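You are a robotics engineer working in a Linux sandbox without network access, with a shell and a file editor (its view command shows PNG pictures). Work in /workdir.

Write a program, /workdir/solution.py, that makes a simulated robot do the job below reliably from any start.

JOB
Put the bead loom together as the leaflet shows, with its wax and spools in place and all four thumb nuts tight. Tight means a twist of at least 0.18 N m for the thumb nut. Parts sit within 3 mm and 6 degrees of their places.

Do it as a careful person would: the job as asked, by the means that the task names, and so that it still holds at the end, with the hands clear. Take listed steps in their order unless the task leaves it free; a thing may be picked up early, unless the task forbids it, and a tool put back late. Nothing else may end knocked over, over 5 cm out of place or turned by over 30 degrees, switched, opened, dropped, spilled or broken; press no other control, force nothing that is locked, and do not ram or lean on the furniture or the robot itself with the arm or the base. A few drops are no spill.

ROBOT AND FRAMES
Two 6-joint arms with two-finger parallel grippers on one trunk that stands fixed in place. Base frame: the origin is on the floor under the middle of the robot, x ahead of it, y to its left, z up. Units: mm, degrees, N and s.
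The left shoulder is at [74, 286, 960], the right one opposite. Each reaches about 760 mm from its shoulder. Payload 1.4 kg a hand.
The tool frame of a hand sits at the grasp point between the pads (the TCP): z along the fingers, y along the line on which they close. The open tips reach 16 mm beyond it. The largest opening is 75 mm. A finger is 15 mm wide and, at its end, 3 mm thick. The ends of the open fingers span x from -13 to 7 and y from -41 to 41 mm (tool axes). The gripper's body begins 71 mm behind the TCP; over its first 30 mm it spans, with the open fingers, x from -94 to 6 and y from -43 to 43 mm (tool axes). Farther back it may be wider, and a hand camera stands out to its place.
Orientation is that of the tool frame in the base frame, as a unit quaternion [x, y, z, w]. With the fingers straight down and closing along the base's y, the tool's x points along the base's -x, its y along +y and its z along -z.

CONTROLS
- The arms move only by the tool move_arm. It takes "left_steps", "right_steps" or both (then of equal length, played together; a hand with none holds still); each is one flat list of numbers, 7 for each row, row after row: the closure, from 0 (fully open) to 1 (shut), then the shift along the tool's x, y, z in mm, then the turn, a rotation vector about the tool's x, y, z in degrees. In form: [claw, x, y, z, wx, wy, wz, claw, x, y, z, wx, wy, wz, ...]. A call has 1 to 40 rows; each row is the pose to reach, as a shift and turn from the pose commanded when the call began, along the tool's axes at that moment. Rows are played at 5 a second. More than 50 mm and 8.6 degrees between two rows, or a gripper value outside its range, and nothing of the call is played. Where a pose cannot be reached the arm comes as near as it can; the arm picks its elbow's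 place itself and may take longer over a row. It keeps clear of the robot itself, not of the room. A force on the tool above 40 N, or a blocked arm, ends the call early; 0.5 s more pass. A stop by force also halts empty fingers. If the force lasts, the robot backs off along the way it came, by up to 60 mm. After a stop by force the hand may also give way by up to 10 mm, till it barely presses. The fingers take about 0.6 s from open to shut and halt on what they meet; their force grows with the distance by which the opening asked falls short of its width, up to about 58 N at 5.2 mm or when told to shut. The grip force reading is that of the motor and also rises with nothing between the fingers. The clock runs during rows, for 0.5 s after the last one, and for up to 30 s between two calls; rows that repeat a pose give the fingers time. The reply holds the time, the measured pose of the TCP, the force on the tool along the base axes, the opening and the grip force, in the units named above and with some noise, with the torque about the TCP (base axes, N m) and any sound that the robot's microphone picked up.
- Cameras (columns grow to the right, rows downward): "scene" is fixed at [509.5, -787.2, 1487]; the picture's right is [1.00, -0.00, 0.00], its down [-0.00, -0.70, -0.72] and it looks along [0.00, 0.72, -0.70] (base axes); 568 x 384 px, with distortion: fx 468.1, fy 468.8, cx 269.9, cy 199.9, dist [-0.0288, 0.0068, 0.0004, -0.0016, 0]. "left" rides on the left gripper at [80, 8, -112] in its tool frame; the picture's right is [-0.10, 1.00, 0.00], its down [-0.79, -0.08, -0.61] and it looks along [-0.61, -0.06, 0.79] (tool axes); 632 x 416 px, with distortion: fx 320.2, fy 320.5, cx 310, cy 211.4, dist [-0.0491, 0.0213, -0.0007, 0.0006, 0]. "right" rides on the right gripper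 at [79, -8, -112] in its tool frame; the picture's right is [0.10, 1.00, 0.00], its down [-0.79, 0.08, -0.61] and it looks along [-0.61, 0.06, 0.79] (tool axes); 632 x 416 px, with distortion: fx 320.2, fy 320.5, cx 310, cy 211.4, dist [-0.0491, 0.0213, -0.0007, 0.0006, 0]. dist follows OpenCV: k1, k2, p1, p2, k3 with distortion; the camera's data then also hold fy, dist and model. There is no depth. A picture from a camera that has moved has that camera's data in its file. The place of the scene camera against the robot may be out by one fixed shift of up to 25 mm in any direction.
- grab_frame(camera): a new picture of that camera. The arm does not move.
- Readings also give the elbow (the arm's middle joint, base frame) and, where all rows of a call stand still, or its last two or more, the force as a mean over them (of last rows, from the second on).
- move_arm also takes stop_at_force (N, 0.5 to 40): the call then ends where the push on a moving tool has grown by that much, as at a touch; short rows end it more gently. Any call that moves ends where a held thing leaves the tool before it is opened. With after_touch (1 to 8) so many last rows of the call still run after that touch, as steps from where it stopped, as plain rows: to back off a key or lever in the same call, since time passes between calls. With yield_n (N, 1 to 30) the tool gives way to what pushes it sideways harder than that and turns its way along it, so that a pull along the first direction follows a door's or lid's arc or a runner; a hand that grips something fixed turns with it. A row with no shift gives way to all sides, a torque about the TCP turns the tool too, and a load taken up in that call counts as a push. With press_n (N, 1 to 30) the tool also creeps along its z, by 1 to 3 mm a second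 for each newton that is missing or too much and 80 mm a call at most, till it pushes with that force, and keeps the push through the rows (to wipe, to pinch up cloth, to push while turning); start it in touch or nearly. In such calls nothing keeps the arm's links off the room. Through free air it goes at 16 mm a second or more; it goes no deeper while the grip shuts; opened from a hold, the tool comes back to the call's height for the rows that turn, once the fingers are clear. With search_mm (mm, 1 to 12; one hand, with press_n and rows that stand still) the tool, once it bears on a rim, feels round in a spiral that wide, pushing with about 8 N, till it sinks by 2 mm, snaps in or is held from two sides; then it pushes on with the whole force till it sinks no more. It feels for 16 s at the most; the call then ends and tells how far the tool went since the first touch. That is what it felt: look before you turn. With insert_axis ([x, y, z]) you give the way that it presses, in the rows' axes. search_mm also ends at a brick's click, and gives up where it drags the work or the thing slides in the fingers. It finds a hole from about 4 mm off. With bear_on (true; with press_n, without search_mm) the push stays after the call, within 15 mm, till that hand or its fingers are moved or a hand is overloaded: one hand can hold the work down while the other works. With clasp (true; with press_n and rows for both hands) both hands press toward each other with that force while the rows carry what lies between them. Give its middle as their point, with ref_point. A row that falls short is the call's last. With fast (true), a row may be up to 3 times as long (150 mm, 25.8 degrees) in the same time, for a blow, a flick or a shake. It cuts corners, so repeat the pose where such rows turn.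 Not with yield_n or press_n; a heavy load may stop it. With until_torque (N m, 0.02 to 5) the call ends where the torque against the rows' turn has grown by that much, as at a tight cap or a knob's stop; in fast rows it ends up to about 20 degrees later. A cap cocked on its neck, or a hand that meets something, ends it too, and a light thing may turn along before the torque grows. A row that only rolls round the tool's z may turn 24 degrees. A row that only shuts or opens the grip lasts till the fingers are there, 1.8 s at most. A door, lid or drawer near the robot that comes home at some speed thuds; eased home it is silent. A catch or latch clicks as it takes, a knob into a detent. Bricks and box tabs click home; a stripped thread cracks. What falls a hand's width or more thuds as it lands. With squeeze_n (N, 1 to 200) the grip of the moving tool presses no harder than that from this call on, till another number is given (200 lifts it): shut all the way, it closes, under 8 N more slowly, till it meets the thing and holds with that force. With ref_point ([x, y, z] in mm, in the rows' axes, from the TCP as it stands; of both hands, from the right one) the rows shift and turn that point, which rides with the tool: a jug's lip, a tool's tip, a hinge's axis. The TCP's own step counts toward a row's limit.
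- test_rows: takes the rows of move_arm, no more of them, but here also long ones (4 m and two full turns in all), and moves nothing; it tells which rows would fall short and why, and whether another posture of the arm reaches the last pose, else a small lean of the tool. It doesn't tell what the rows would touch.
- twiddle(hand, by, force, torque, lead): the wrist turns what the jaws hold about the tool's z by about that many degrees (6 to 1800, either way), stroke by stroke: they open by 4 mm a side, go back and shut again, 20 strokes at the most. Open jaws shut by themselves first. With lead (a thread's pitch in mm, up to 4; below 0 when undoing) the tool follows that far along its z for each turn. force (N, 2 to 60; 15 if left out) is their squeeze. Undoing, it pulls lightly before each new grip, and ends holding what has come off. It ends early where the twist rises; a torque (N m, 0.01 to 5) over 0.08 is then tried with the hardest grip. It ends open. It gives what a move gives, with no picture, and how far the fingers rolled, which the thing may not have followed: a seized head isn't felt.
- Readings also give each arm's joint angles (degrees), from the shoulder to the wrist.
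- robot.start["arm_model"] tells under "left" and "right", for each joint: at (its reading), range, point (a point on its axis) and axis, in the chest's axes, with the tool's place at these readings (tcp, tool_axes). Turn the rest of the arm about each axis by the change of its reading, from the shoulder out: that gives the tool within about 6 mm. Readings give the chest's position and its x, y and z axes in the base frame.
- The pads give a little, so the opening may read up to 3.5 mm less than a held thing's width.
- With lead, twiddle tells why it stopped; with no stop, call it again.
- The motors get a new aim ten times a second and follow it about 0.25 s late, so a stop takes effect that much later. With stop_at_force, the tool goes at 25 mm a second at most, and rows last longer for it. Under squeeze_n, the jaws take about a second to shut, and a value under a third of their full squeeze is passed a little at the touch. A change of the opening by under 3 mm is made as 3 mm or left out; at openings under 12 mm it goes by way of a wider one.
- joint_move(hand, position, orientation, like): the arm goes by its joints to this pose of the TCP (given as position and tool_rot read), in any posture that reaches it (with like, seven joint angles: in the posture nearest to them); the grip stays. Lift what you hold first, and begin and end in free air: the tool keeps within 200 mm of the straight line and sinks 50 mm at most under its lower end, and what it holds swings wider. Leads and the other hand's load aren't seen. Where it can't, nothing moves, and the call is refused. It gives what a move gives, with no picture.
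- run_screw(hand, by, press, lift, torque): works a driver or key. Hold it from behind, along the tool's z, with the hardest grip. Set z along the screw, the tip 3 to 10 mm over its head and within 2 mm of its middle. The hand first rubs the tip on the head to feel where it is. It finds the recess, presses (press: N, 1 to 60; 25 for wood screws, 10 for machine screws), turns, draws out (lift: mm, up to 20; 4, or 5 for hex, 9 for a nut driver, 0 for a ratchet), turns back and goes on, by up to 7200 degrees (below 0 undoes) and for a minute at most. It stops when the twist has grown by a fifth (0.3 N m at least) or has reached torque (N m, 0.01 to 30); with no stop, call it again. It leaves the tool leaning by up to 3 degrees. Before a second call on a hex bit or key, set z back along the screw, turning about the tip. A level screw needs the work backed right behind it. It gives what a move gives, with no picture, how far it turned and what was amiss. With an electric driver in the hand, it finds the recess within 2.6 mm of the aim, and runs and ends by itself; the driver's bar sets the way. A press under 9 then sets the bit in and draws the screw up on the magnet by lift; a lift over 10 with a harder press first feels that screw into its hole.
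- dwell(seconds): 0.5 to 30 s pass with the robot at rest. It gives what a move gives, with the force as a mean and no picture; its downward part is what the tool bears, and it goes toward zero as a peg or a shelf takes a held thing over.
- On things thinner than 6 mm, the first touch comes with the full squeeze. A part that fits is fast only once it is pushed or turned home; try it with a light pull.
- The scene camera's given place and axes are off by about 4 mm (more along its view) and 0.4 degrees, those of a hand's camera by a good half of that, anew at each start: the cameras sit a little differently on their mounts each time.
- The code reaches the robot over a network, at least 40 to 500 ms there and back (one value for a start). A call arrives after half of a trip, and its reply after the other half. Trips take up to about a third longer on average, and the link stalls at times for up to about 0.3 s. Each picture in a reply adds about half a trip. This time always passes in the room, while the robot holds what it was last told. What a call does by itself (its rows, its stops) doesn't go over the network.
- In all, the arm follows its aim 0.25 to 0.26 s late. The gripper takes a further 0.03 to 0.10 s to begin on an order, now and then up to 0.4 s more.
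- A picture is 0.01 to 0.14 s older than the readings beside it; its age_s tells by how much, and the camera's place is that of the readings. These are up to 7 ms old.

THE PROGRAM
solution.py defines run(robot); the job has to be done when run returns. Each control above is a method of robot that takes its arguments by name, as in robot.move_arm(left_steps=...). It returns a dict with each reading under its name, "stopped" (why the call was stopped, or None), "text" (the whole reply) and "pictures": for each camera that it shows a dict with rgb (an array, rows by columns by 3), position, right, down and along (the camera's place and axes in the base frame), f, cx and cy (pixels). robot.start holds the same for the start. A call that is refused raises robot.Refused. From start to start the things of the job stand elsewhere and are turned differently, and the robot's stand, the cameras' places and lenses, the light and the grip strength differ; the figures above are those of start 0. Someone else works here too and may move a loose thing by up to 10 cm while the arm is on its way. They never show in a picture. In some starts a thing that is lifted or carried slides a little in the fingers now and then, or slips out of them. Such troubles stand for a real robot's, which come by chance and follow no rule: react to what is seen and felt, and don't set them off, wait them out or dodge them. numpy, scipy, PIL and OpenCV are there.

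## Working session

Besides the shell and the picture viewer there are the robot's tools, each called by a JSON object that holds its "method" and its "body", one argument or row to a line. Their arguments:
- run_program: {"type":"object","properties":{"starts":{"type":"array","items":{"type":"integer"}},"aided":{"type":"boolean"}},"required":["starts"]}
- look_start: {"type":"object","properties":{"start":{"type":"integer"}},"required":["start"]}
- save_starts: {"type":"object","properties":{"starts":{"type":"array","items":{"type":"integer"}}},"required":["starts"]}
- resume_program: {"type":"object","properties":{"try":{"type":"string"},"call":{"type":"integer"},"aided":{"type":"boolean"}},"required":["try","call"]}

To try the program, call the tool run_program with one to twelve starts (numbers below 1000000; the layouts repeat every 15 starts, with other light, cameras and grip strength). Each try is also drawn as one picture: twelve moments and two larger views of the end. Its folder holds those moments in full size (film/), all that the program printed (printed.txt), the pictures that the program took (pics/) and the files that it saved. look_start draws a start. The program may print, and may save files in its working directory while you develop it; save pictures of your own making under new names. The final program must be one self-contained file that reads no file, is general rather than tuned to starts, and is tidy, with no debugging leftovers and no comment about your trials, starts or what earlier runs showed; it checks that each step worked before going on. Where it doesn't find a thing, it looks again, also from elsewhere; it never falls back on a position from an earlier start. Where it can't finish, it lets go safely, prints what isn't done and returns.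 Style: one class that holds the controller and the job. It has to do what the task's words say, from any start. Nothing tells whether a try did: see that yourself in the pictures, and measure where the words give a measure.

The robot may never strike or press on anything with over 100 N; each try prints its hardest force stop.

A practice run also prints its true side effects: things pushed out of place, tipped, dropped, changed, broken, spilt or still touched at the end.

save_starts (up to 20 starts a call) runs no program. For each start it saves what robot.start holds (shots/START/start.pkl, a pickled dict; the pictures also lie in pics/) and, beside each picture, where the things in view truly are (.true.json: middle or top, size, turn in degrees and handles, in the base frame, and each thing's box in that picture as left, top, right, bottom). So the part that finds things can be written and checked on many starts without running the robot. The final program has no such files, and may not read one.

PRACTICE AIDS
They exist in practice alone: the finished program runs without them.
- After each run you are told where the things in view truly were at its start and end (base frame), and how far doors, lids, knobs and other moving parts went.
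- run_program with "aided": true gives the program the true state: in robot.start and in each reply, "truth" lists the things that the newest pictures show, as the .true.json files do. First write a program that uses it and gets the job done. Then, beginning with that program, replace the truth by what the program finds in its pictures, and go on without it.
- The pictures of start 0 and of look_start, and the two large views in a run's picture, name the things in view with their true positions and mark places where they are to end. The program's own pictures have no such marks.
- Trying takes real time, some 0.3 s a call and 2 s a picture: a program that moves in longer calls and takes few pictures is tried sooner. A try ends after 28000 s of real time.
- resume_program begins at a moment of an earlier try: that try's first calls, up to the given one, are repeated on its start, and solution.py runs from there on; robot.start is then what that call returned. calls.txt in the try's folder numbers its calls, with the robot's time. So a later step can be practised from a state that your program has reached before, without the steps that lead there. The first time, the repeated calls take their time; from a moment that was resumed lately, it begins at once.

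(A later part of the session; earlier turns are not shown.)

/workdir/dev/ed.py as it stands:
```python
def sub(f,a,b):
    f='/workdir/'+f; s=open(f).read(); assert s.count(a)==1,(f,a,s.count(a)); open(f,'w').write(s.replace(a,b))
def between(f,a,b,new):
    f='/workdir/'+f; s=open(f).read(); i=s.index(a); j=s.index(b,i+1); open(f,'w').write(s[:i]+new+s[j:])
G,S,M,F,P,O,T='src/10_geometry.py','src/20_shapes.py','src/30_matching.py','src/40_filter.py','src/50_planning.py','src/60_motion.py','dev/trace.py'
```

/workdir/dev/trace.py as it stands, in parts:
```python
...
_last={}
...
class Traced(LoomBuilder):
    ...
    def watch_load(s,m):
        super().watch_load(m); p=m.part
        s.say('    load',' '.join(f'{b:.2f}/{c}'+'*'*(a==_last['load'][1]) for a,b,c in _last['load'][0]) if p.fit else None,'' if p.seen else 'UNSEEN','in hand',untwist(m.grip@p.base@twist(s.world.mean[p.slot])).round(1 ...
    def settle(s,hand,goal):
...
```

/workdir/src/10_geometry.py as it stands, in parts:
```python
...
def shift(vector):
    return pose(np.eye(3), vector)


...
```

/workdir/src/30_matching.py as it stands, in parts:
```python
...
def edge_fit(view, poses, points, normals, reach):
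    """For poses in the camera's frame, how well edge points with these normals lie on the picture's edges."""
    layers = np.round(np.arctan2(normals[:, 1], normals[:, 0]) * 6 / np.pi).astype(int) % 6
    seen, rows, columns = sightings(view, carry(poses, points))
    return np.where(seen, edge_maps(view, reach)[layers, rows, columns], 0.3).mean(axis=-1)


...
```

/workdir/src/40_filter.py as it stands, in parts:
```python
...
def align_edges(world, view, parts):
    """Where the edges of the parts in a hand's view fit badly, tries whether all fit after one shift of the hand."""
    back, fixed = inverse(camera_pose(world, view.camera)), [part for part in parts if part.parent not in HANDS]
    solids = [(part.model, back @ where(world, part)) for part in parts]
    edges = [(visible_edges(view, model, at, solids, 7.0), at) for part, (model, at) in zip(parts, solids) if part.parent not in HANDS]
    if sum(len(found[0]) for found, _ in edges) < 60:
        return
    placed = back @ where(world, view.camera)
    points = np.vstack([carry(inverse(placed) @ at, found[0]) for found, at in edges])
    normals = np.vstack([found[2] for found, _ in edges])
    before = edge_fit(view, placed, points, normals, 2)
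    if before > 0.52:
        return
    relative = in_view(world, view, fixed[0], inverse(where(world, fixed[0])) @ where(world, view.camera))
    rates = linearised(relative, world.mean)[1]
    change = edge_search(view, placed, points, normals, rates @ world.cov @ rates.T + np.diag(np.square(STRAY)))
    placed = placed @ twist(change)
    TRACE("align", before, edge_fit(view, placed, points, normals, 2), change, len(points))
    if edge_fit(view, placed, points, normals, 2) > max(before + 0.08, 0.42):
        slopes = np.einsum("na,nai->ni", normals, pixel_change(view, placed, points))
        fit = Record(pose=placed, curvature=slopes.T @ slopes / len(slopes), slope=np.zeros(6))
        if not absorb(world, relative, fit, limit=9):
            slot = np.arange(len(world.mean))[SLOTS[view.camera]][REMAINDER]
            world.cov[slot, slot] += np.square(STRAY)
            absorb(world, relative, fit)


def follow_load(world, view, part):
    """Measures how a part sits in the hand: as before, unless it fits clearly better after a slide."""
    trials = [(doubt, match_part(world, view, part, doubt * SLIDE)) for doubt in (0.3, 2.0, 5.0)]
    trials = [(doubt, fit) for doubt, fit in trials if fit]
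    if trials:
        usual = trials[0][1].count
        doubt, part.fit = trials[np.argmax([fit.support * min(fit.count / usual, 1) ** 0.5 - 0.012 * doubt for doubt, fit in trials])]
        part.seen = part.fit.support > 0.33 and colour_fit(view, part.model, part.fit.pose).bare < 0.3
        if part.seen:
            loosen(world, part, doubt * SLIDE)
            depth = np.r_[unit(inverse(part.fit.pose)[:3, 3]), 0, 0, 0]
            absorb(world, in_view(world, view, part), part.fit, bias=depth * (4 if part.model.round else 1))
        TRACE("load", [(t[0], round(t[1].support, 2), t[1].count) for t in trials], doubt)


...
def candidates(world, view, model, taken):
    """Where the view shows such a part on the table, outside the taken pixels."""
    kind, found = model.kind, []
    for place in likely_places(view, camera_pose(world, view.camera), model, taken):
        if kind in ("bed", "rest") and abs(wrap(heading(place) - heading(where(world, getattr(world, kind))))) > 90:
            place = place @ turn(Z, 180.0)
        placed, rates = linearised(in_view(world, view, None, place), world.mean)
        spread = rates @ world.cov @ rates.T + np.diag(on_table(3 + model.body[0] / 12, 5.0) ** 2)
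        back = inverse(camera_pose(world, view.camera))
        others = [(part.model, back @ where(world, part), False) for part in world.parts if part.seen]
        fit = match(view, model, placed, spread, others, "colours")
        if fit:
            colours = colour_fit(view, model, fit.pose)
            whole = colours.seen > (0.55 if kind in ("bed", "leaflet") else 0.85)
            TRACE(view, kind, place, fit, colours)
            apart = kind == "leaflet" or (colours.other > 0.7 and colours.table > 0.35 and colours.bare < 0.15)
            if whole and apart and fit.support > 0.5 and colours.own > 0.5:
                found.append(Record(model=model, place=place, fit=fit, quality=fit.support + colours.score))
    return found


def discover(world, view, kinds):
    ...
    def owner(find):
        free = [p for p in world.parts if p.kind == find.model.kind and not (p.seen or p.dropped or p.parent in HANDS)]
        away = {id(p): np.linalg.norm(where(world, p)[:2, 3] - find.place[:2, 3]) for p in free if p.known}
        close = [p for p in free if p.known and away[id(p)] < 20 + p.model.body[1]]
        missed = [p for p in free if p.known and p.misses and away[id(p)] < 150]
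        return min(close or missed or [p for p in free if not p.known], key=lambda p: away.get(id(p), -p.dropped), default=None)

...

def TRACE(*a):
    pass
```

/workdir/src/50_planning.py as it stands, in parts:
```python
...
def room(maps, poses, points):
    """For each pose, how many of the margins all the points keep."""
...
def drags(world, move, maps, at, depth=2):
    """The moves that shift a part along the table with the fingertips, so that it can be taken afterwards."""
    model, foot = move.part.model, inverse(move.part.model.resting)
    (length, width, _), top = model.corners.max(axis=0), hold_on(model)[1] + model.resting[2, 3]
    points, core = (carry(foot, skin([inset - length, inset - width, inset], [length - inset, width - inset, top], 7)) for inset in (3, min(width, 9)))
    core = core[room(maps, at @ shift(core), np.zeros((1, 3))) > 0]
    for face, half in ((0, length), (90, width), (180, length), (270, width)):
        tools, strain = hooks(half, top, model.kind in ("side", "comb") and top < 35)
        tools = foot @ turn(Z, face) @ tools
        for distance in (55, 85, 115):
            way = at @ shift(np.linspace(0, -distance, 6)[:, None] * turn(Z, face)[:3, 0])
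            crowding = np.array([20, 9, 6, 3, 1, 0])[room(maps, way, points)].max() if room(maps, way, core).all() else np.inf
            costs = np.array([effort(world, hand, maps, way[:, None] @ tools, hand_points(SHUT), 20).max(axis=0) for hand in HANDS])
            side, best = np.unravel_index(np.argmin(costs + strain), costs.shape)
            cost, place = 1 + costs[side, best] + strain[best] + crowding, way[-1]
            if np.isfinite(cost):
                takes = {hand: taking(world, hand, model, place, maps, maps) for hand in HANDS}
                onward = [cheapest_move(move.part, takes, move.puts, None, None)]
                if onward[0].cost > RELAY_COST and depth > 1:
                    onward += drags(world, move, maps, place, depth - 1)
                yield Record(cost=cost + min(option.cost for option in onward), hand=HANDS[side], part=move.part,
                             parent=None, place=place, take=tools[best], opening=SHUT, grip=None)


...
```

```bash
cd /workdir/dev && python3 - <<'E'
from ed import *
sub(P,'''    core = core[room(maps, at @ shift(core), np.zeros((1, 3))) > 0]
''','')
sub(F,'''    TRACE("align", before, edge_fit(view, placed, points, normals, 2), change, len(points))
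''','')
sub(F,'''        TRACE("load", [(t[0], round(t[1].support, 2), t[1].count) for t in trials], doubt)
''','')
sub(F,'''            TRACE(view, kind, place, fit, colours)
''','')
sub(F,'''

def TRACE(*a):
    pass
''','')
sub(F,'key=lambda p: away.get(id(p), -p.dropped)','key=lambda p: away.get(id(p), 0)')
sub(T,"""' '.join(f'{b:.2f}/{c}'+'*'*(a==_last['load'][1]) for a,b,c in _last['load'][0]) if p.fit else None""","""f'{p.fit.support:.2f}/{p.fit.count}' if p.fit else None""")
E
cd ..; tail -3 src/40_filter.py; cat src/10_geometry.py src/20_shapes.py
```

```text
        if fit and fit.count > 40 and fit.support > 0.42 and colours.own > 0.5 and colours.seen > 0.6:
            return absorb(world, in_view(world, view, roller), fit)
    lose(world, roller, last)
"""Assembles the bead loom: wax, spools, sides, rollers, comb bars and thumb nuts, in the leaflet's order.

Every picture is matched against edge models of the parts. One Kalman filter takes from these
matches both the places of the parts and the errors of the arms' readings, so the hands can be
steered in the frame of the table. Units are mm, degrees, N and N m; poses are 4 x 4 matrices.
"""
from contextlib import suppress
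from itertools import permutations, product
from types import SimpleNamespace as Record

import cv2
import numpy as np
from scipy.spatial import KDTree
from scipy.spatial.transform import Rotation

X, Y, Z = np.eye(3)
HANDS = ("left", "right")
TABLE = 740.0
FULL_OPENING, SHUT = 75.0, 8.0

# The loom, in the frame of its bed (origin in the middle of the underside).
BED_TOP, STUD_TOP, STUD_X, STUD_Y, PEG_X, PEG_TOP, RING_TOP = 18.0, 88.0, 80.0, 50.0, 49.0, 39.0, 24.0
SIDE_HEIGHT, NOTCH_X, NOTCH_FLOOR, AXLE_RADIUS = 46.0, 118.0, 26.0, 4.5
COMB_HEIGHT, NUT_HEIGHT, NUT_TRAVEL, NUT_PITCH = 12.0, 16.6, 6.0, 1.0
REST_AXLE_HEIGHT, REST_AXLE_X = 22.6, 30.0
LEAFLET_SLOPE = 60.0

# A finger in the tool frame, by level: z, x of its back edge, thickness. Its front edge is straight.
FINGER = np.array([[16.0, -10.0, 3.0], [-4.0, -24.0, 7.5], [-20.0, -38.0, 13.5],
                   [-42.0, -62.0, 23.5], [-58.0, -94.0, 31.0], [-72.0, -94.0, 31.0]])
FINGER_FRONT = 6.5


def changed(record, **fields):
    return Record(**{**vars(record), **fields})


def other_hand(hand):
    return HANDS[1 - HANDS.index(hand)]


# ---------------------------------------------------------------------------------------- poses

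def unit(v):
    return v / np.linalg.norm(v, axis=-1, keepdims=True)


def pose(rotation, position):
    rotation, position = np.asarray(rotation, float), np.asarray(position, float)
    out = np.zeros(np.broadcast_shapes(rotation.shape[:-2], position.shape[:-1]) + (4, 4))
    out[..., :3, :3], out[..., :3, 3], out[..., 3, 3] = rotation, position, 1.0
    return out


def shift(vector):
    return pose(np.eye(3), vector)


def turn(axis, degrees):
    vector = np.asarray(axis, float) * np.asarray(degrees, float)[..., None]
    return twist(np.concatenate([np.zeros_like(vector), vector], axis=-1))


def twist(values):
    """The pose for a shift and a rotation vector."""
    values = np.asarray(values, float)
    rotation = Rotation.from_rotvec(values[..., 3:].reshape(-1, 3), degrees=True).as_matrix()
    return pose(rotation.reshape(values.shape[:-1] + (3, 3)), values[..., :3])


def untwist(poses):
    vector = Rotation.from_matrix(poses[..., :3, :3].reshape(-1, 3, 3)).as_rotvec(degrees=True)
    return np.concatenate([poses[..., :3, 3], vector.reshape(poses.shape[:-2] + (3,))], axis=-1)


def inverse(poses):
    back = np.swapaxes(poses[..., :3, :3], -1, -2)
    return pose(back, -(back @ poses[..., :3, 3:])[..., 0])


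def carry(poses, points):
    """The points (n x 3, or one) of a frame, in the frame that holds its pose."""
    points = np.asarray(points, float)
    if points.ndim == 1:
        return poses[..., :3, :3] @ points + poses[..., :3, 3]
    return points @ np.swapaxes(poses[..., :3, :3], -1, -2) + poses[..., None, :3, 3]


def standing(x, y, yaw, z=TABLE):
    return shift([x, y, z]) @ turn(Z, yaw)


def heading(poses):
    return np.degrees(np.arctan2(poses[..., 1, 0], poses[..., 0, 0]))


def tilt(poses):
    """The angle between a frame's z and the vertical, whichever way up it is."""
    return np.degrees(np.arccos(np.minimum(np.abs(poses[..., 2, 2]), 1.0)))


def wrap(degrees, period=360.0):
    return (degrees + period / 2) % period - period / 2


def blend(start, goal, step, turn_step=6.0):
    """Poses along the straight way from start to goal, the goal included."""
    way = untwist(inverse(start) @ goal)
    count = max(1, int(np.ceil(max(np.linalg.norm(way[:3]) / step, np.linalg.norm(way[3:]) / turn_step))))
    return start @ twist(np.arange(1, count + 1)[:, None] / count * way)


def pointing(yaw, lean=0.0, roll=0.0):
    """The tool with its fingers down and forward by lean, facing yaw, rolled about the fingers."""
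    return turn(Z, yaw) @ turn(Y, 180.0 - np.asarray(lean, float)) @ turn(Z, roll)


# ----------------------------------------------------------------------------------------- arms

def bearing(arm, point):
    """The direction in which a point lies from an arm's column."""
    return np.degrees(np.arctan2(*(point - arm.base)[1::-1]))


def read_arm(start, hand):
    """The chain of an arm: a swivel, three parallel pitch joints, a wrist yaw and a roll."""
    model = start["arm_model"][hand]
    chest = pose(np.transpose(start["chest axes"]), start["chest position"])
    live = [i for i, (low, high) in enumerate(model["range"]) if low < high]
    axes = Rotation.from_matrix(np.transpose(model["tool_axes"])).as_matrix()
    arm = Record(at=np.array(model["at"])[live], limits=np.array(model["range"])[live],
                 points=carry(chest, np.array(model["point"])[live]), tool=chest @ pose(axes, model["tcp"]),
                 axes=unit(np.array(model["axis"])[live] @ chest[:3, :3].T))
    arm.base = arm.points[0]
    wrist = arm.points[5] + arm.axes[5] * ((arm.points[4] - arm.points[5]) @ arm.axes[5])
    arm.wrist = carry(inverse(arm.tool), wrist)
    arm.outward = np.cross(arm.axes[1], Z)
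    arm.plane = [complex((p - arm.base) @ arm.outward, (p - arm.base)[2]) for p in (*arm.points[1:4], wrist)]
    return arm


def forward(arm, joints):
    """The tool's pose, and each joint's point and axis, for joint angles (... x 6)."""
    chain, points, axes = shift(np.zeros(joints.shape[:-1] + (3,))), [], []
    for i, (point, axis) in enumerate(zip(arm.points, arm.axes)):
        points.append(carry(chain, point))
        axes.append(chain[..., :3, :3] @ axis)
        chain = chain @ shift(point) @ turn(axis, joints[..., i] - arm.at[i]) @ shift(-point)
    return chain @ arm.tool, np.stack(points, axis=-2), np.stack(axes, axis=-2)


def joints_for(arm, tools):
    """The joint angles for tool poses, and how many degrees they keep from their nearest limit."""
    def angle(first, second, axis):
        return np.degrees(np.arctan2((np.cross(first, second) * axis).sum(-1), (first * second).sum(-1)))

    def wrist_angles(frames, outward):
        normal, along = np.cross(Z, outward), frames[..., :3, 2]
        hinge = unit(np.cross(normal, along))
        pitch = (hinge * outward).sum(-1) + 1j * hinge[..., 2]
        return hinge, pitch, angle(normal, along, hinge), angle(hinge, frames[..., :3, 0], along)

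    shoulder, elbow, knuckle, wrist = arm.plane
    offset = carry(tools, arm.wrist) - arm.base
    outward = unit(offset * [1, 1, 0])
    hinge, pitch_0, yaw_0, roll_0 = wrist_angles(arm.tool, arm.outward)
    _, pitch, yaw, roll = wrist_angles(tools, outward)
    span = (offset * outward).sum(-1) + 1j * offset[..., 2] + (knuckle - wrist) * pitch / pitch_0 - shoulder
    upper, fore = abs(elbow - shoulder), abs(knuckle - elbow)
    cosine = (np.abs(span) ** 2 - upper ** 2 - fore ** 2) / (2 * upper * fore)
    bend = np.arccos(np.clip(cosine, -1, 1))
    lift = -np.angle(span / (upper + fore * np.exp(-1j * bend)) / (elbow - shoulder), deg=True)
    fold = np.degrees(bend) + np.angle((knuckle - elbow) / (elbow - shoulder), deg=True)
    change = np.stack([angle(arm.outward, outward, arm.axes[0]), lift, fold,
                       -np.angle(pitch / pitch_0, deg=True) - lift - fold,
                       (yaw - yaw_0) * np.sign(hinge @ arm.axes[4]),
                       (roll - roll_0) * np.sign(arm.tool[:3, 2] @ arm.axes[5])], axis=-1)
    middle = arm.limits.mean(axis=1)
    joints = middle + wrap(arm.at + change - middle)
    slack = np.minimum(joints - arm.limits[:, 0], arm.limits[:, 1] - joints).min(axis=-1)
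    stretch = np.where(cosine < 1, np.degrees(bend), -np.degrees(np.arccosh(np.maximum(cosine, 1))))
    return joints, np.minimum(slack, (stretch - 10.0) / 2)


# An arm's errors: joint offsets, sag under gravity, play, a shift and turn of all its poses about its base,
# a remainder that changes as it moves, and its camera's mount. These are their usual values and spreads.
OFFSET, SAG, PLAY, BASE, REMAINDER, MOUNT = (slice(6 * i, 6 * i + 6) for i in range(6))
ARM_ERRORS = np.r_[np.zeros(6), 0, .04, .02, .15, .12, .1, 0, .2, .2, .2, .2, .1, 0, 0, 0, 0, -1, 0, np.zeros(12)]
ARM_SPREAD = np.r_[1, 1.4, 1.4, 3.3, 2, 2.6, 0, .07, .07, .13, .13, .13, 0, .13, .13, .13, .13, .13,
                   40, 40, 40, .8, .8, 1.1, 1, 1, 1, .22, .22, .22, 2, 2, 3, .25, .25, .25]
LARGEST_STRAIN = 8.0


def true_joints(arm, errors, joints):
    """The angles at which an arm's joints truly stand when they read as given."""
    tool, points, axes = forward(arm, joints)
    load = np.zeros(joints.shape)
    for centre, mass, carried_by in ((carry(tool, [-43.0, 0.0, -130.0]), 1.2, 6), (points[..., 3, :], 0.8, 3), (points[..., 2, :], 1.2, 2)):
        lever = (np.cross(centre[..., None, :] - points, -Z) * axes).sum(-1) / 100
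        load[..., :carried_by] += mass * lever[..., :carried_by]
    bent = joints + errors[..., OFFSET] + errors[..., SAG] * load + errors[..., PLAY] * np.tanh(5 * load)
    tool, points, axes = forward(arm, bent)
    gap = untwist(shift(arm.base - tool[..., :3, 3]) @ twist(errors[..., BASE]) @ shift(tool[..., :3, 3] - arm.base))
    rates = np.concatenate([np.radians(np.cross(axes, tool[..., None, :3, 3] - points)), axes], axis=-1)
    strain = np.linalg.solve(rates @ np.swapaxes(rates, -1, -2) + 1e-7 * np.eye(6), rates @ gap[..., None])[..., 0]
    return bent + strain / np.maximum(np.abs(strain).max(axis=-1, keepdims=True) / LARGEST_STRAIN, 1)


def true_tool(arm, errors, read):
    """Where the tool truly is when it reads as given."""
    joints, _ = joints_for(arm, read)
    change = forward(arm, true_joints(arm, errors, joints))[0] @ inverse(forward(arm, joints)[0])
    return change @ read @ twist(errors[..., REMAINDER])


# --------------------------------------------------------------------------------------- shapes

def shape(colours, body, boxes=(), rods=(), lines=(), circles=(), lean=0.0):
    """A part's model: solid boxes (low, high) and rods (end, end, radius), and the edges to look for.

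    The body (half length, half width, bottom, top) gives the points that have to show the part's
    colours, and round it pairs of points of which at least one must not. Resting is its pose on a level top.
    """
    def arrays(items):
        return [[np.array(value, float) for value in item] for item in items]

    def outline(grow, z):
        if model.round:
            return ring(z * Z, Z, length + grow, 14)[0]
        x, y = length + grow, width + grow
        points = [[u, sign * y, z] for sign in (-1, 1) for u in np.linspace(-x, x, 8)]
        points += [[sign * x, v, z] for sign in (-1, 1) for v in np.linspace(-y, y, 5)[1:-1]]
        return carry(turn(X, lean), points)

    length, width, bottom, top = body
    model = Record(colours=colours, body=body, round=length == width, lines=arrays(lines), circles=arrays(circles),
                   boxes=[(np.minimum(a, b), np.maximum(a, b)) for a, b in arrays(boxes)], rods=arrays(rods),
                   resting=np.eye(4), fall=0, spin=0, lie=np.eye(4))
    margin = 2.0 + width / 25
    model.inside = np.vstack([outline(-margin, top - 1), outline(-margin, bottom + 1)[::2], outline(-0.6 * width, top)[::2]])
    model.around = np.stack([outline(margin, bottom), outline(margin, top)])
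    model.hulls = [box_corners(low, high) for low, high in model.boxes]
    model.hulls += [np.vstack([ring(end, unit(b - a), radius, 16)[0] for end in (a, b)]) for a, b, radius in model.rods]
    model.hulls = model.hulls or [outline(0, top)]
    model.corners = np.vstack(model.hulls)
    return model


def moved(model, at):
    """A model's edges and solids at another pose; its boxes come out right for quarter turns only."""
    return dict(lines=[carry(at, line) for line in model.lines],
                circles=[(carry(at, centre), at[:3, :3] @ axis, radius) for centre, axis, radius in model.circles],
                rods=[(*carry(at, [a, b]), radius) for a, b, radius in model.rods],
                boxes=[np.sort(carry(at, box), axis=0) for box in model.boxes],
                hulls=[carry(at, hull) for hull in model.hulls])


def joined(model, other, at):
    """A model with another fixed to it."""
    pieces = {name: getattr(model, name) + items for name, items in moved(other, at).items()}
    return changed(model, colours=model.colours + " " + other.colours, **pieces)


def grounded(at, points):
    """The pose, shifted so that the lowest of its points is at height zero."""
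    return shift(-carry(at, points)[:, 2].min() * Z) @ at


def tipped(model, fall, spin=0):
    """The model of a part that has fallen over and spun round by these angles; its lie is the upright model's pose in it."""
    lie = grounded(turn(Z, spin) @ turn(Y if model.round else X, fall) @ shift(-np.mean(model.body[2:]) * Z), model.corners)
    corners = carry(lie, model.corners)
    low, high = corners.min(axis=0), corners.max(axis=0)
    box = shape(model.colours, (*np.round((high - low)[:2] / 2, 1), 0, high[2]))
    return changed(model, **moved(model, lie), corners=corners, body=box.body, round=model.round and fall == 180, inside=carry(lie, model.inside),
                   around=box.around + (low + high) * [0.5, 0.5, 0], fall=fall, spin=spin, lie=lie)


def box_corners(low, high):
    return np.array([[x, y, z] for x in (low[0], high[0]) for y in (low[1], high[1]) for z in (low[2], high[2])], float)


def box_edges(low, high):
    corners = box_corners(low, high)
    return [(corners[i], corners[i + bit]) for i in range(8) for bit in (1, 2, 4) if not i & bit]


def skin(low, high, spacing):
    """Points on the faces of a box."""
    axes = [np.linspace(a, b, 2 + int((b - a) / spacing)) for a, b in zip(low, high)]
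    grid = np.stack(np.meshgrid(*axes), axis=-1).reshape(-1, 3)
    return grid[(np.isclose(grid, low) | np.isclose(grid, high)).any(axis=1)]


def ring(centre, axis, radius, count):
    """Points round a circle, and its direction at each."""
    first = unit(np.cross(axis, X if abs(axis[0]) < 0.7 else Y))
    angles = np.arange(count)[:, None] * 2 * np.pi / count
    spokes = np.cos(angles) * first + np.sin(angles) * np.cross(axis, first)
    return centre + radius * spokes, np.cross(axis, spokes)


def build_shapes():
    """The models of all parts. Long parts lie along their x; all but the roller have z = 0 below."""
    both = (-1, 1)
    posts = [([i * STUD_X, j * STUD_Y], STUD_TOP - 0.8, 2.9) for i in both for j in both]
    posts += [([i * PEG_X, 0], PEG_TOP - 0.6, 2.9) for i in both]
    slab = ([-150, -70, 0], [150, 70, BED_TOP - 1.5])
    bed = shape("brown", (150, 70, 0, BED_TOP), [slab],
                [([*at, BED_TOP], [*at, top], radius) for at, top, radius in posts], box_edges(*slab),
                [([*at, top], Z, radius) for at, top, radius in posts] + [((RING_TOP - 0.8) * Z, Z, r) for r in (17.1, 19.4)])

    inner, outer, top, half = NOTCH_X - 5.7, NOTCH_X + 5.7, SIDE_HEIGHT, 9.15
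    profile = [(138, 0), (138, top - 6), (132, top), (outer + 2, top), (outer, top - 3), (outer, NOTCH_FLOOR),
               (inner, NOTCH_FLOOR), (inner, top - 3), (inner - 2, top)]
    profile += [(-x, z) for x, z in reversed(profile)]
    side = shape("pale", (138, half, 0, top),
                 [([-138, -half, 0], [138, half, NOTCH_FLOOR]), ([-inner, -half, 0], [inner, half, top - 3]),
                  ([2 - inner, -half, 0], [inner - 2, half, top])]
                 + [([i * near, -half, 0], [i * far, half, high]) for i in both
                    for near, far, high in ((outer, 138, top - 6), (outer + 2, 132, top))],
                 lines=[([x, j * half, z], [u, j * half, w]) for j in both
                        for (x, z), (u, w) in zip(profile, profile[1:] + profile[:1])]
                 + [([x, -half, z], [x, half, z]) for x, z in profile],
                 circles=[([i * STUD_X, 0, top], Z, 3.8) for i in both])

    top = COMB_HEIGHT - 0.7
    bar = ([-62, -11, 0], [62, 11, top])
    comb = shape("brown", (62, 11, 0, top), [bar], [([-30, 0, top + 3], [30, 0, top + 3], 3.0)], box_edges(*bar),
                 [([i * STUD_Y, 0, top], Z, 3.6) for i in both])
    turned = ((-39.0, 39.0, 13.0), (39.0, 40.0, 12.0), (40.0, 62.0, 4.3), (62.0, 72.0, 9.3), (63.7, 70.3, 11.0))
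    turned += tuple((-b, -a, radius) for a, b, radius in turned[1:])
    roller = shape("pale", (39.4, 11, -5, 5), rods=[(a * X, b * X, radius) for a, b, radius in turned],
                   circles=[(i * x * X, X, r) for i in both for x, r in ((39, 13), (40, 12), (63.7, 11), (70.3, 11), (72, 9.3))])
    roller.resting = shift(13 * Z)
    board = ([-85, -62, 0], [85, 62, 6.4])
    rest = shape("pale", (85, 62, 0, 6.4),
                 [board] + [([i * 46, j * REST_AXLE_X + k * 6, 6], [i * 54, j * REST_AXLE_X + k * 12, 26])
                            for i in both for j in both for k in both], lines=box_edges(*board))
    nut = shape("yellow white", (13, 13, 6.4, 16.3),
                rods=[(0 * Z, 7.4 * Z, 7.2), (7.4 * Z, 15.3 * Z, 13.4), (15.3 * Z, 16.2 * Z, 12.6)],
                circles=[(z * Z, Z, r) for z, r in ((0, 3.4), (0, 6.9), (7.4, 13.4), (15.3, 13.5), (16.2, 12.6), (16.2, 3.1))])
    wax = shape("yellow", (16, 16, 0, 19), rods=[(0 * Z, 18.5 * Z, 15.8)],
                circles=[(0 * Z, Z, 15.8), (18.5 * Z, Z, 15.8), (19.6 * Z, Z, 14.5)])
    spool = shape("red pale", (13.5, 13.5, 0, 39.3),
                  rods=[(0 * Z, 3 * Z, 13.5), (3 * Z, 36.3 * Z, 13.0), (36.3 * Z, 39.3 * Z, 13.5)],
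                  circles=[(z * Z, Z, r) for z, r in ((0, 13.5), (3, 13), (36.3, 13.5), (39.3, 13.5), (39.3, 3.4))])
    sheet = carry(shift(6 * Z) @ turn(X, LEAFLET_SLOPE), [[-210, 0, 0], [210, 0, 0], [210, 297, 0], [-210, 297, 0]])
    leaflet = shape("print", (210, 148.5, 0, 0), lines=zip(sheet, np.roll(sheet, 1, axis=0)), lean=LEAFLET_SLOPE)
    for points in (leaflet.inside, leaflet.around, leaflet.corners, *leaflet.hulls):
        points += sheet.mean(axis=0)
    shapes = dict(bed=bed, leaflet=leaflet, rest=rest, side=side, comb=comb, roller=roller, spool=spool, wax=wax, nut=nut)
    return {kind: changed(model, kind=kind) for kind, model in shapes.items()}


def finger_shape(opening):
    """The outline of the fingers as the hand's own camera sees it."""
    outline = np.array([[6, 20.95, -42], [6, 11.46, -20], [3.92, 8.26, -4], [5.88, 3.32, 16], [5.88, 0.4, 16],
                        [-6.02, 0.4, 16], [-24.13, 0.88, -4], [-38.63, 2.01, -20]]) + opening / 2 * Y
    both = [outline * [1, sign, 1] for sign in (-1, 1)]
    return Record(colours="", lines=[edge for line in both for edge in zip(line, line[1:])],
                  boxes=[], rods=[], circles=[], corners=np.vstack(both), fall=0)


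SHAPES = build_shapes()
FALLEN = {kind: [tipped(SHAPES[kind], fall) for fall in falls]
          for kind, falls in dict(wax=[90], spool=[90], side=[90], comb=[90, 152], nut=[50, 90, 180]).items()}
PLATFORM = np.array([[-100.0, -425.0, 838.0], [164.0, 425.0, 858.0]])
PLATFORM_TOP = skin(np.append(PLATFORM[0, :2], PLATFORM[1, 2]), PLATFORM[1], 12)


def edge_points(model, eye, spacing):
    """Points on a model's edges and outlines as seen from eye, and the edge's direction at each."""
    lines, points, directions = list(model.lines), [], []
    for a, b, radius in model.rods:
        axis = unit(b - a)
        across = eye - a - axis * ((eye - a) @ axis)
        near = min(radius / np.linalg.norm(across), 1.0)
        for sign in (-1, 1):
            rim = radius * (near * unit(across) + sign * np.sqrt(1 - near ** 2) * np.cross(axis, unit(across)))
            lines.append((a + rim, b + rim))
    for a, b in lines:
        count = max(1, int(np.linalg.norm(b - a) / spacing))
        points.append(a + (np.arange(count)[:, None] + 0.5) / count * (b - a))
        directions.append(np.tile(unit(b - a), (count, 1)))
    for centre, axis, radius in model.circles:
        on_ring, along = ring(centre, axis, radius, max(10, int(6.3 * radius / spacing)))
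        points.append(on_ring)
        directions.append(along)
    return np.vstack(points), np.vstack(directions)


def hides(model, eye, points, skin=0.25):
    """For each point, whether the model's solids stand between it and the eye."""
    if model.fall:
        return hides(SHAPES[model.kind], carry(inverse(model.lie), eye), carry(inverse(model.lie), points))
    rays = points - eye
    rays[np.abs(rays) < 1e-9] = 1e-9
    hidden = np.zeros(len(points), bool)
    for low, high in model.boxes:
        first, second = (low + skin - eye) / rays, (high - skin - eye) / rays
        enter, leave = np.minimum(first, second).max(axis=1), np.maximum(first, second).min(axis=1)
        hidden |= (enter < leave) & (enter < 1) & (leave > 0)
    for a, b, radius in model.rods:
        axis, start = unit(b - a), eye - a
        along, height = rays @ axis, start @ axis
        across, off = rays - along[:, None] * axis, start - height * axis
        square, mixed = (across ** 2).sum(axis=1), across @ off
        root = np.sqrt(np.maximum(mixed ** 2 - square * (off @ off - (radius - skin) ** 2), 0))
        first, second = (skin - height) / along, (np.linalg.norm(b - a) - skin - height) / along
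        enter = np.maximum((-mixed - root) / square, np.minimum(first, second))
        leave = np.minimum((-mixed + root) / square, np.maximum(first, second))
        hidden |= (enter < leave) & (enter < 1) & (leave > 0)
    return hidden


def hand_hulls(opening):
    """Convex pieces of the gripper in the tool frame."""
    hulls = [box_corners([-94, -45, -101], [6, 45, -71]), box_corners([-94, -opening / 2, -72], [6, opening / 2, -58])]
    for sign in (-1, 1):
        levels = [[[x, sign * (opening / 2 + y), z] for x in (back, FINGER_FRONT) for y in (0, thickness)]
                  for z, back, thickness in FINGER]
        hulls += [np.array(lower + upper) for lower, upper in zip(levels, levels[1:])]
    return hulls


# ------------------------------------------------------------------------------------- pictures

def read_picture(picture):
    axes = Rotation.from_matrix(np.transpose([picture["right"], picture["down"], picture["along"]])).as_matrix()
    rgb = np.asarray(picture["rgb"])
    return Record(rgb=rgb, image=cv2.GaussianBlur(rgb.astype(np.float32), (0, 0), 0.5),
                  size=np.array(rgb.shape[1::-1]), given=pose(axes, picture["position"]),
                  focal=np.array([picture["f"], picture.get("fy", picture["f"])]),
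                  centre=np.array([picture["cx"], picture["cy"]]),
                  distortion=np.array(picture.get("dist", np.zeros(5)), float),
                  blocked=np.zeros(rgb.shape[:2], bool), edges={})


def unmasked(view):
    return changed(view, blocked=np.zeros_like(view.blocked), edges={})


def project(view, points):
    """Pixels for points in the camera's frame; what lies behind the camera lands far outside."""
    k1, k2, p1, p2, _ = view.distortion
    depth = np.maximum(points[..., 2], 1.0)
    x, y = points[..., 0] / depth, points[..., 1] / depth
    square = np.minimum(x * x + y * y, 2.0)
    radial = 1 + square * (k1 + square * k2)
    bend_x, bend_y = np.clip(x, -2, 2), np.clip(y, -2, 2)
    pixels = np.stack([x * radial + 2 * p1 * bend_x * bend_y + p2 * (square + 2 * bend_x ** 2),
                       y * radial + 2 * p2 * bend_x * bend_y + p1 * (square + 2 * bend_y ** 2)], axis=-1)
    return np.clip(pixels * view.focal + view.centre, -9999, 9999)


def in_sight(view, pixels, border=3):
    inside = ((pixels > border) & (pixels < view.size - 1 - border)).all(axis=-1)
    columns, rows = np.moveaxis(np.where(inside[..., None], np.round(pixels), 0).astype(int), -1, 0)
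    return inside & ~view.blocked[rows, columns]


def sightings(view, points):
    """For points in the camera's frame: whether each is in sight, and its row and column if so."""
    pixels = project(view, points)
    seen = in_sight(view, pixels, 1)
    columns, rows = np.moveaxis(np.where(seen[..., None], np.round(pixels), 0).astype(int), -1, 0)
    return seen, rows, columns


def silhouette(view, hulls):
    """The pixels that convex solids, given in the camera's frame, cover."""
    mask = np.zeros(view.blocked.shape, np.uint8)
    for hull in hulls:
        ahead = hull[hull[:, 2] > 15]
        if len(ahead) >= 3:
            outline = cv2.convexHull(np.round(project(view, ahead) * 8).astype(np.int32))
            cv2.fillConvexPoly(mask, outline, 1, shift=3)
    return mask


def visible_edges(view, model, placed, solids, pitch=3.0):
    """The model's edge points that the view shows, their pixels and normals; poses are in the camera's frame."""
    eye = inverse(placed)[:3, 3]
    nearest = np.linalg.norm(eye - np.clip(eye, model.corners.min(axis=0), model.corners.max(axis=0)))
    spacing = 0.8 * pitch * max(nearest, 40.0) / view.focal[0]
    points, directions = edge_points(model, eye, spacing)
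    seen = carry(placed, points)
    pixels = project(view, seen)
    along = (project(view, carry(placed, points + 0.1 * directions)) - pixels) / 0.1
    length = np.linalg.norm(along, axis=1)
    keep = np.flatnonzero((seen[:, 2] > 20) & in_sight(view, pixels) & (length * seen[:, 2] > 0.15 * view.focal[0]))
    keep = keep[np.diff(np.floor(np.cumsum(length[keep]) * spacing / pitch), prepend=-1) > 0]
    for other, at in solids:
        if len(keep):
            back = inverse(at)
            keep = keep[~hides(other, back[:3, 3], carry(back, seen[keep]))]
    along = along[keep] / length[keep, None]
    return points[keep], pixels[keep], np.c_[along[:, 1], -along[:, 0]]


def edge_maps(view, reach):
    """For six directions of the normal, how strong an edge lies within about that many pixels."""
    if reach not in view.edges:
        across, down = (cv2.Sobel(cv2.GaussianBlur(view.image, (0, 0), 0.8), -1, *order) / 8 for order in ((1, 0), (0, 1)))
        level, disc = view.image.mean(axis=2) + 25, cv2.getStructuringElement(cv2.MORPH_ELLIPSE, (2 * (reach // 2) + 1,) * 2)
        view.edges[reach] = []
        for cosine, sine in zip(np.cos(np.arange(6) * np.pi / 6).tolist(), np.sin(np.arange(6) * np.pi / 6).tolist()):
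            square, askew = (np.linalg.norm(a * across + b * down, axis=2) for a, b in ((cosine, sine), (-sine, cosine)))
            strength = np.maximum((square - 2 * askew) / level - 0.015, 0) * ~view.blocked
            view.edges[reach].append(cv2.GaussianBlur(cv2.dilate(strength / (strength + 0.04), disc), (0, 0), reach / 2))
    return np.array(view.edges[reach])


def find_steps(view, pixels, normals, reach):
    """For each pixel, the strongest colour steps along its normal: their offsets and strengths (0 to 1)."""
    offsets = np.arange(-reach - 1, reach + 1.01, 0.5)
    line = pixels[:, None] + offsets[:, None] * normals[:, None]
    aside = np.c_[-normals[:, 1], normals[:, 0]][:, None]
    before, middle, after = (cv2.remap(view.image, (line + side * aside).astype(np.float32), None, cv2.INTER_LINEAR,
                                       borderMode=cv2.BORDER_REPLICATE) for side in (-1, 0, 1))
    profile = (before + middle + after) / 3
    slope = np.linalg.norm(profile[:, 2:] - profile[:, :-2], axis=2)
    askew = np.linalg.norm(after - before, axis=2)[:, 2:-2] / 2
    left, peak, right = slope[:, :-2], slope[:, 1:-1], slope[:, 2:]
    fine = np.clip(0.25 * (left - right) / np.minimum(left - 2 * peak + right, -1e-6), -0.3, 0.3)
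    strength = np.maximum((peak - askew) / (profile[:, 2:-2].mean(axis=2) + 25) - 0.025, 0)
    strength *= (peak >= left) & (peak > right)
    best = np.argsort(-strength, axis=1)[:, :6]
    strength = np.take_along_axis(strength, best, axis=1)
    return np.take_along_axis(offsets[2:-2] + fine, best, axis=1), strength / (strength + 0.1)
```

```bash
cd /workdir; cat src/30_matching.py; cat src/*.py | awk '{l=length($0); if(l>120)a++; if(l>130)b++; if(l>140)c++} END{print a,b,c,NR}'; python3 -m pyflakes --version; python3 -m black --version; python3 -m pycodestyle --version
```

```text
def colour_logs(view):
    """For each pixel: how warm, how green and how bright it is, as logarithms."""
    logs = np.log(view.image + 8)
    return logs[..., 0] - logs[..., 2], logs[..., 1] - (logs[..., 0] + logs[..., 2]) / 2, logs.mean(axis=2)


def rays_to_height(view, camera, pixels, height):
    """Where the rays through the pixels meet a level plane."""
    matrix = np.array([[view.focal[0], 0, view.centre[0]], [0, view.focal[1], view.centre[1]], [0, 0, 1]])
    flat = cv2.undistortPoints(np.asarray(pixels, float).reshape(-1, 1, 2), matrix, view.distortion).reshape(-1, 2)
    rays = np.c_[flat, np.ones(len(flat))] @ camera[:3, :3].T
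    return camera[:3, 3] + rays * ((height - camera[2, 3]) / np.minimum(rays[:, 2], -1e-3))[:, None]


def table_tint(view, camera):
    """The colour of the table top, which is the coolest large surface in front of the robot."""
    ground = np.array([[x, y, TABLE] for x in range(200, 700, 8) for y in range(-400, 400, 8)])
    pixels = project(view, carry(inverse(camera), ground))
    columns, rows = np.round(pixels[in_sight(view, pixels)]).astype(int).T
    colours = np.stack(colour_logs(view), axis=-1)[rows, columns]
    colours = colours[colours[:, 2] > np.median(colours[:, 2]) - 0.6]
    return np.median(colours[np.abs(colours[:, 0] - np.percentile(colours[:, 0], 15)) < 0.07], axis=0)


def sort_colours(view, tint):
    """Gives the view a map (0 to 1) for each colour that matters, judged against the table's."""
    def ramp(values, zero, one):
        return np.clip((values - zero) / (one - zero), 0, 1).astype(np.float32)

    warm, green, bright = (logs - usual for logs, usual in zip(colour_logs(view), tint))
    hue, coloured = green / np.maximum(warm, 0.3), ramp(warm, 0.38, 0.52)
    glare, dimmest = ramp(view.image[..., 0], 238, 250), view.image.min(axis=2)
    white = np.maximum(ramp(np.log(dimmest + 8) - tint[2], 0.1, 0.22) * ramp(warm, 0.08, 0.14), ramp(dimmest, 232, 244))
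    view.colours = dict(
        table=ramp(np.abs(warm + 0.03), 0.22, 0.14) * ramp(np.abs(green), 0.07, 0.04) * ramp(bright, -1.3, -1.0) * (1 - glare),
        red=coloured * ramp(hue, -0.1, -0.2), brown=coloured * ramp(hue, -0.22, -0.14) * ramp(hue, 0.04, 0.015),
        pale=np.maximum(coloured * ramp(hue, 0.24, 0.18), glare * ramp(warm, 0.25, 0.35)) * ramp(hue, 0.01, 0.04),
        yellow=coloured * ramp(hue, 0.1, 0.16), white=white * ramp(green, 0.08, 0.04))
    blank = cv2.morphologyEx((view.colours["white"] > 0.5).astype(np.uint8), cv2.MORPH_CLOSE, np.ones((5, 5), np.uint8))
    view.colours["print"] = np.zeros_like(white)
    for outline in cv2.findContours(blank, cv2.RETR_EXTERNAL, cv2.CHAIN_APPROX_SIMPLE)[0]:
        cv2.fillConvexPoly(view.colours["print"], cv2.convexHull(outline), 1.0)


def own_colour(view, model):
    return np.minimum(sum(view.colours[name] for name in model.colours.split()), 1.0)


def colour_fit(view, model, placed):
    """For poses in the camera's frame: the shares of the part that are in sight and show its colour,
    and the shares round it that are in sight, show another colour and show the table."""
    def look_up(points, *maps):
        seen, rows, columns = sightings(view, carry(placed, points))
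        return np.stack([seen] + [seen * values[rows, columns] for values in maps])

    own, table = own_colour(view, model), view.colours["table"]
    inside = look_up(model.inside, own, table).mean(axis=-1)
    around = np.maximum(*(look_up(points, 1 - own, table) for points in model.around)).mean(axis=-1)
    score = 1.3 * inside[1] - 0.3 * inside[0] - 0.7 * inside[2] + 1.5 * around[1] + 0.5 * around[2] - around[0]
    return Record(score=score / 2, seen=np.minimum(inside[0], around[0]), own=inside[1] / (inside[0] + 1e-6),
                  bare=inside[2] / (inside[0] + 1e-6), other=around[1] / (around[0] + 1e-6),
                  table=around[2] / (around[0] + 1e-6))


def coarse_search(placed, spread, score):
    """The change of a pose, within its spread (6 x 6), that scores best; the score also takes the round (0 to 5)."""
    draws = np.random.default_rng(0)
    values, vectors = np.linalg.eigh(spread)
    scale = vectors * np.sqrt(np.maximum(values, 0))
    middle, scatter = np.zeros(6), 1.5 * np.eye(6)
    for number, count in enumerate((1200, 400, 300, 300, 300, 200)):
        samples = middle + draws.standard_normal((count, 6)) @ scatter.T
        best = samples[np.argsort(0.004 * (samples ** 2).sum(axis=1) - score(placed @ twist(samples @ scale.T), number))[:16]]
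        middle = best[:6].mean(axis=0)
        scatter = np.linalg.cholesky(np.cov(best.T) + 0.15 * scatter @ scatter.T)
    return scale @ middle


def edge_fit(view, poses, points, normals, reach):
    """For poses in the camera's frame, how well edge points with these normals lie on the picture's edges."""
    layers = np.round(np.arctan2(normals[:, 1], normals[:, 0]) * 6 / np.pi).astype(int) % 6
    seen, rows, columns = sightings(view, carry(poses, points))
    return np.where(seen, edge_maps(view, reach)[layers, rows, columns], 0.3).mean(axis=-1)


def edge_search(view, placed, points, normals, spread):
    """The change of a pose that lays its edge points best on the picture's edges."""
    reaches = (20 if spread[0, 0] > 16 else 12, 12, 5, 5, 2, 2)
    return coarse_search(placed, spread, lambda poses, number: edge_fit(view, poses, points, normals, reaches[number]))


def lengthwise_search(view, placed, points, normals, done, doubt):
    """The shift along a long part at which its ends and holes fit best; so much of the doubt is used up already."""
    shares = np.linspace(-3, 3, 61)
    shifts = shares * doubt - done
    return shifts[np.argmax(edge_fit(view, placed @ shift(shifts[:, None] * X), points, normals, 2) - 0.004 * shares ** 2)]


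def pixel_change(view, placed, points):
    """How the points' pixels (n x 2) follow a change of the pose (n x 2 x 6)."""
    pixels = project(view, carry(placed @ twist(0.01 * np.eye(7, 6, -1)), points))
    return np.moveaxis(pixels[1:] - pixels[0], 0, -1) / 0.01


def match(view, model, placed, spread, others, search=None):
    """Fits a model to the picture, starting from a pose in the camera's frame and its spread (6 x 6).

    Others are the solids that may hide it: (model, pose, whether it goes along with a correction).
    Where the spread is wide, a search by "colours" or by "edges" comes first.
    Returns the pose, the share of edges found, and the curvature and slope of the fit.
    """
    shown = visible_edges(view, model, placed, [], 12.0)[0]
    change = pixel_change(view, placed, shown if len(shown) else model.corners)
    doubt, offset = np.sqrt(np.einsum("nai,ij,naj->", change, spread, change) / (2 * len(change))), np.zeros(6)
    if doubt > 4 and search == "colours":
        offset, doubt = coarse_search(placed, spread, lambda poses, _: colour_fit(view, model, poses).score), 3.0
    elif doubt > 3 and search == "edges":
        points, _, normals = visible_edges(view, model, placed, [(model, placed)], 5.0)
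        if len(points):
            offset, doubt = edge_search(view, placed, points, normals, spread), 2.5
    stiffness = np.linalg.inv(spread)
    for number, blur in enumerate(np.geomspace(np.clip(doubt, 1.5, 5.0), 1.0, 3)):
        guess = placed @ twist(offset)
        solids = [(other, guess @ inverse(placed) @ at if along else at) for other, at, along in others]
        points, pixels, normals = visible_edges(view, model, guess, [(model, guess)] + solids)
        if len(points) < 10:
            return None
        rates = np.einsum("na,nai->ni", normals, pixel_change(view, guess, points))
        coarseness = np.maximum(1.0, 0.35 * view.focal[0] / carry(guess, points)[:, 2])
        steps, strengths = find_steps(view, pixels, normals, np.ceil(2.5 * max(blur, coarseness.max())))
        worth, step = 1.2 / np.sqrt(len(points)) / (0.5 * coarseness) ** 2, np.zeros(6)
        for share in np.geomspace(1, 0.6, 5):
            width = share * np.maximum(blur, coarseness)[:, None]
            weights = strengths * np.exp(-0.5 * ((steps - (rates @ step)[:, None]) / width) ** 2)
            weights /= weights.sum(axis=1, keepdims=True) + 0.15
            curvature = rates.T @ (rates * (worth * weights.sum(axis=1))[:, None])
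            slope = rates.T @ (worth * (weights * steps).sum(axis=1))
            step = np.linalg.solve(curvature + stiffness, slope - stiffness @ offset)
        offset = untwist(twist(offset) @ twist(step))
        if number == 0 and search == "colours" and model.body[0] > 3 * model.body[1]:
            offset[0] += lengthwise_search(view, placed @ twist(offset), points, normals, offset[0], np.sqrt(spread[0, 0]))
    return Record(pose=placed @ twist(offset), support=weights.sum(axis=1).mean(), count=len(points),
                  curvature=curvature, slope=slope - curvature @ step)


def likely_places(view, camera, model, taken):
    """Poses on the table where the picture's colours, outside the taken pixels, suggest such a part."""
    _, width, _, top = model.body
    middle = carry(model.resting, model.inside.mean(axis=0))
    rows, columns = 2 * np.array(np.nonzero(((own_colour(view, model) > 0.6) & ~taken & ~view.blocked)[::2, ::2]))
    if not len(rows):
        return []
    places = rays_to_height(view, camera, np.c_[columns, rows], TABLE + middle[2])
    bare = cv2.erode(view.colours["table"], np.ones((3, 3))) > 0.8
    to_table = cv2.distanceTransform((~bare).astype(np.uint8), cv2.DIST_L2, 3)[rows, columns]
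    to_table *= np.linalg.norm(places - camera[:3, 3], axis=1) / view.focal[0]
    places = places[(places[:, 0] > 60) & (np.linalg.norm(places[:, :2], axis=1) < 1100) & (to_table < 2 * width + top)]
    places = places[np.unique(np.round(places[:, :2] / (2.5 + width / 6)), axis=0, return_index=True)[1]]
    if not len(places):
        return []
    yaws = np.zeros(1) if model.round else np.arange(-180, 0, 5.0 if model.kind == "side" else 10.0)
    places = places[::1 + len(places) * len(yaws) // 60000]
    poses = (shift(places)[:, None] @ turn(Z, yaws) @ shift(-middle)).reshape(-1, 4, 4)
    scores = np.concatenate([colour_fit(view, model, inverse(camera) @ some @ model.resting).score
                             for some in np.array_split(poses, 1 + len(poses) // 4000)])
    found = []
    while len(found) < 7 and scores.max() > 0.3:
        found.append(poses[np.argmax(scores)])
        offsets = carry(inverse(found[-1]), carry(poses, middle)) - middle
        scores[(np.abs(offsets[:, :2]) < np.array(model.body[:2]) + 10).all(axis=1)] = 0
    return [place @ model.resting for place in found]
91 24 3 2216
python3.13: No module named pyflakes
python3.13: No module named black
python3.13: No module named pycodestyle
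```

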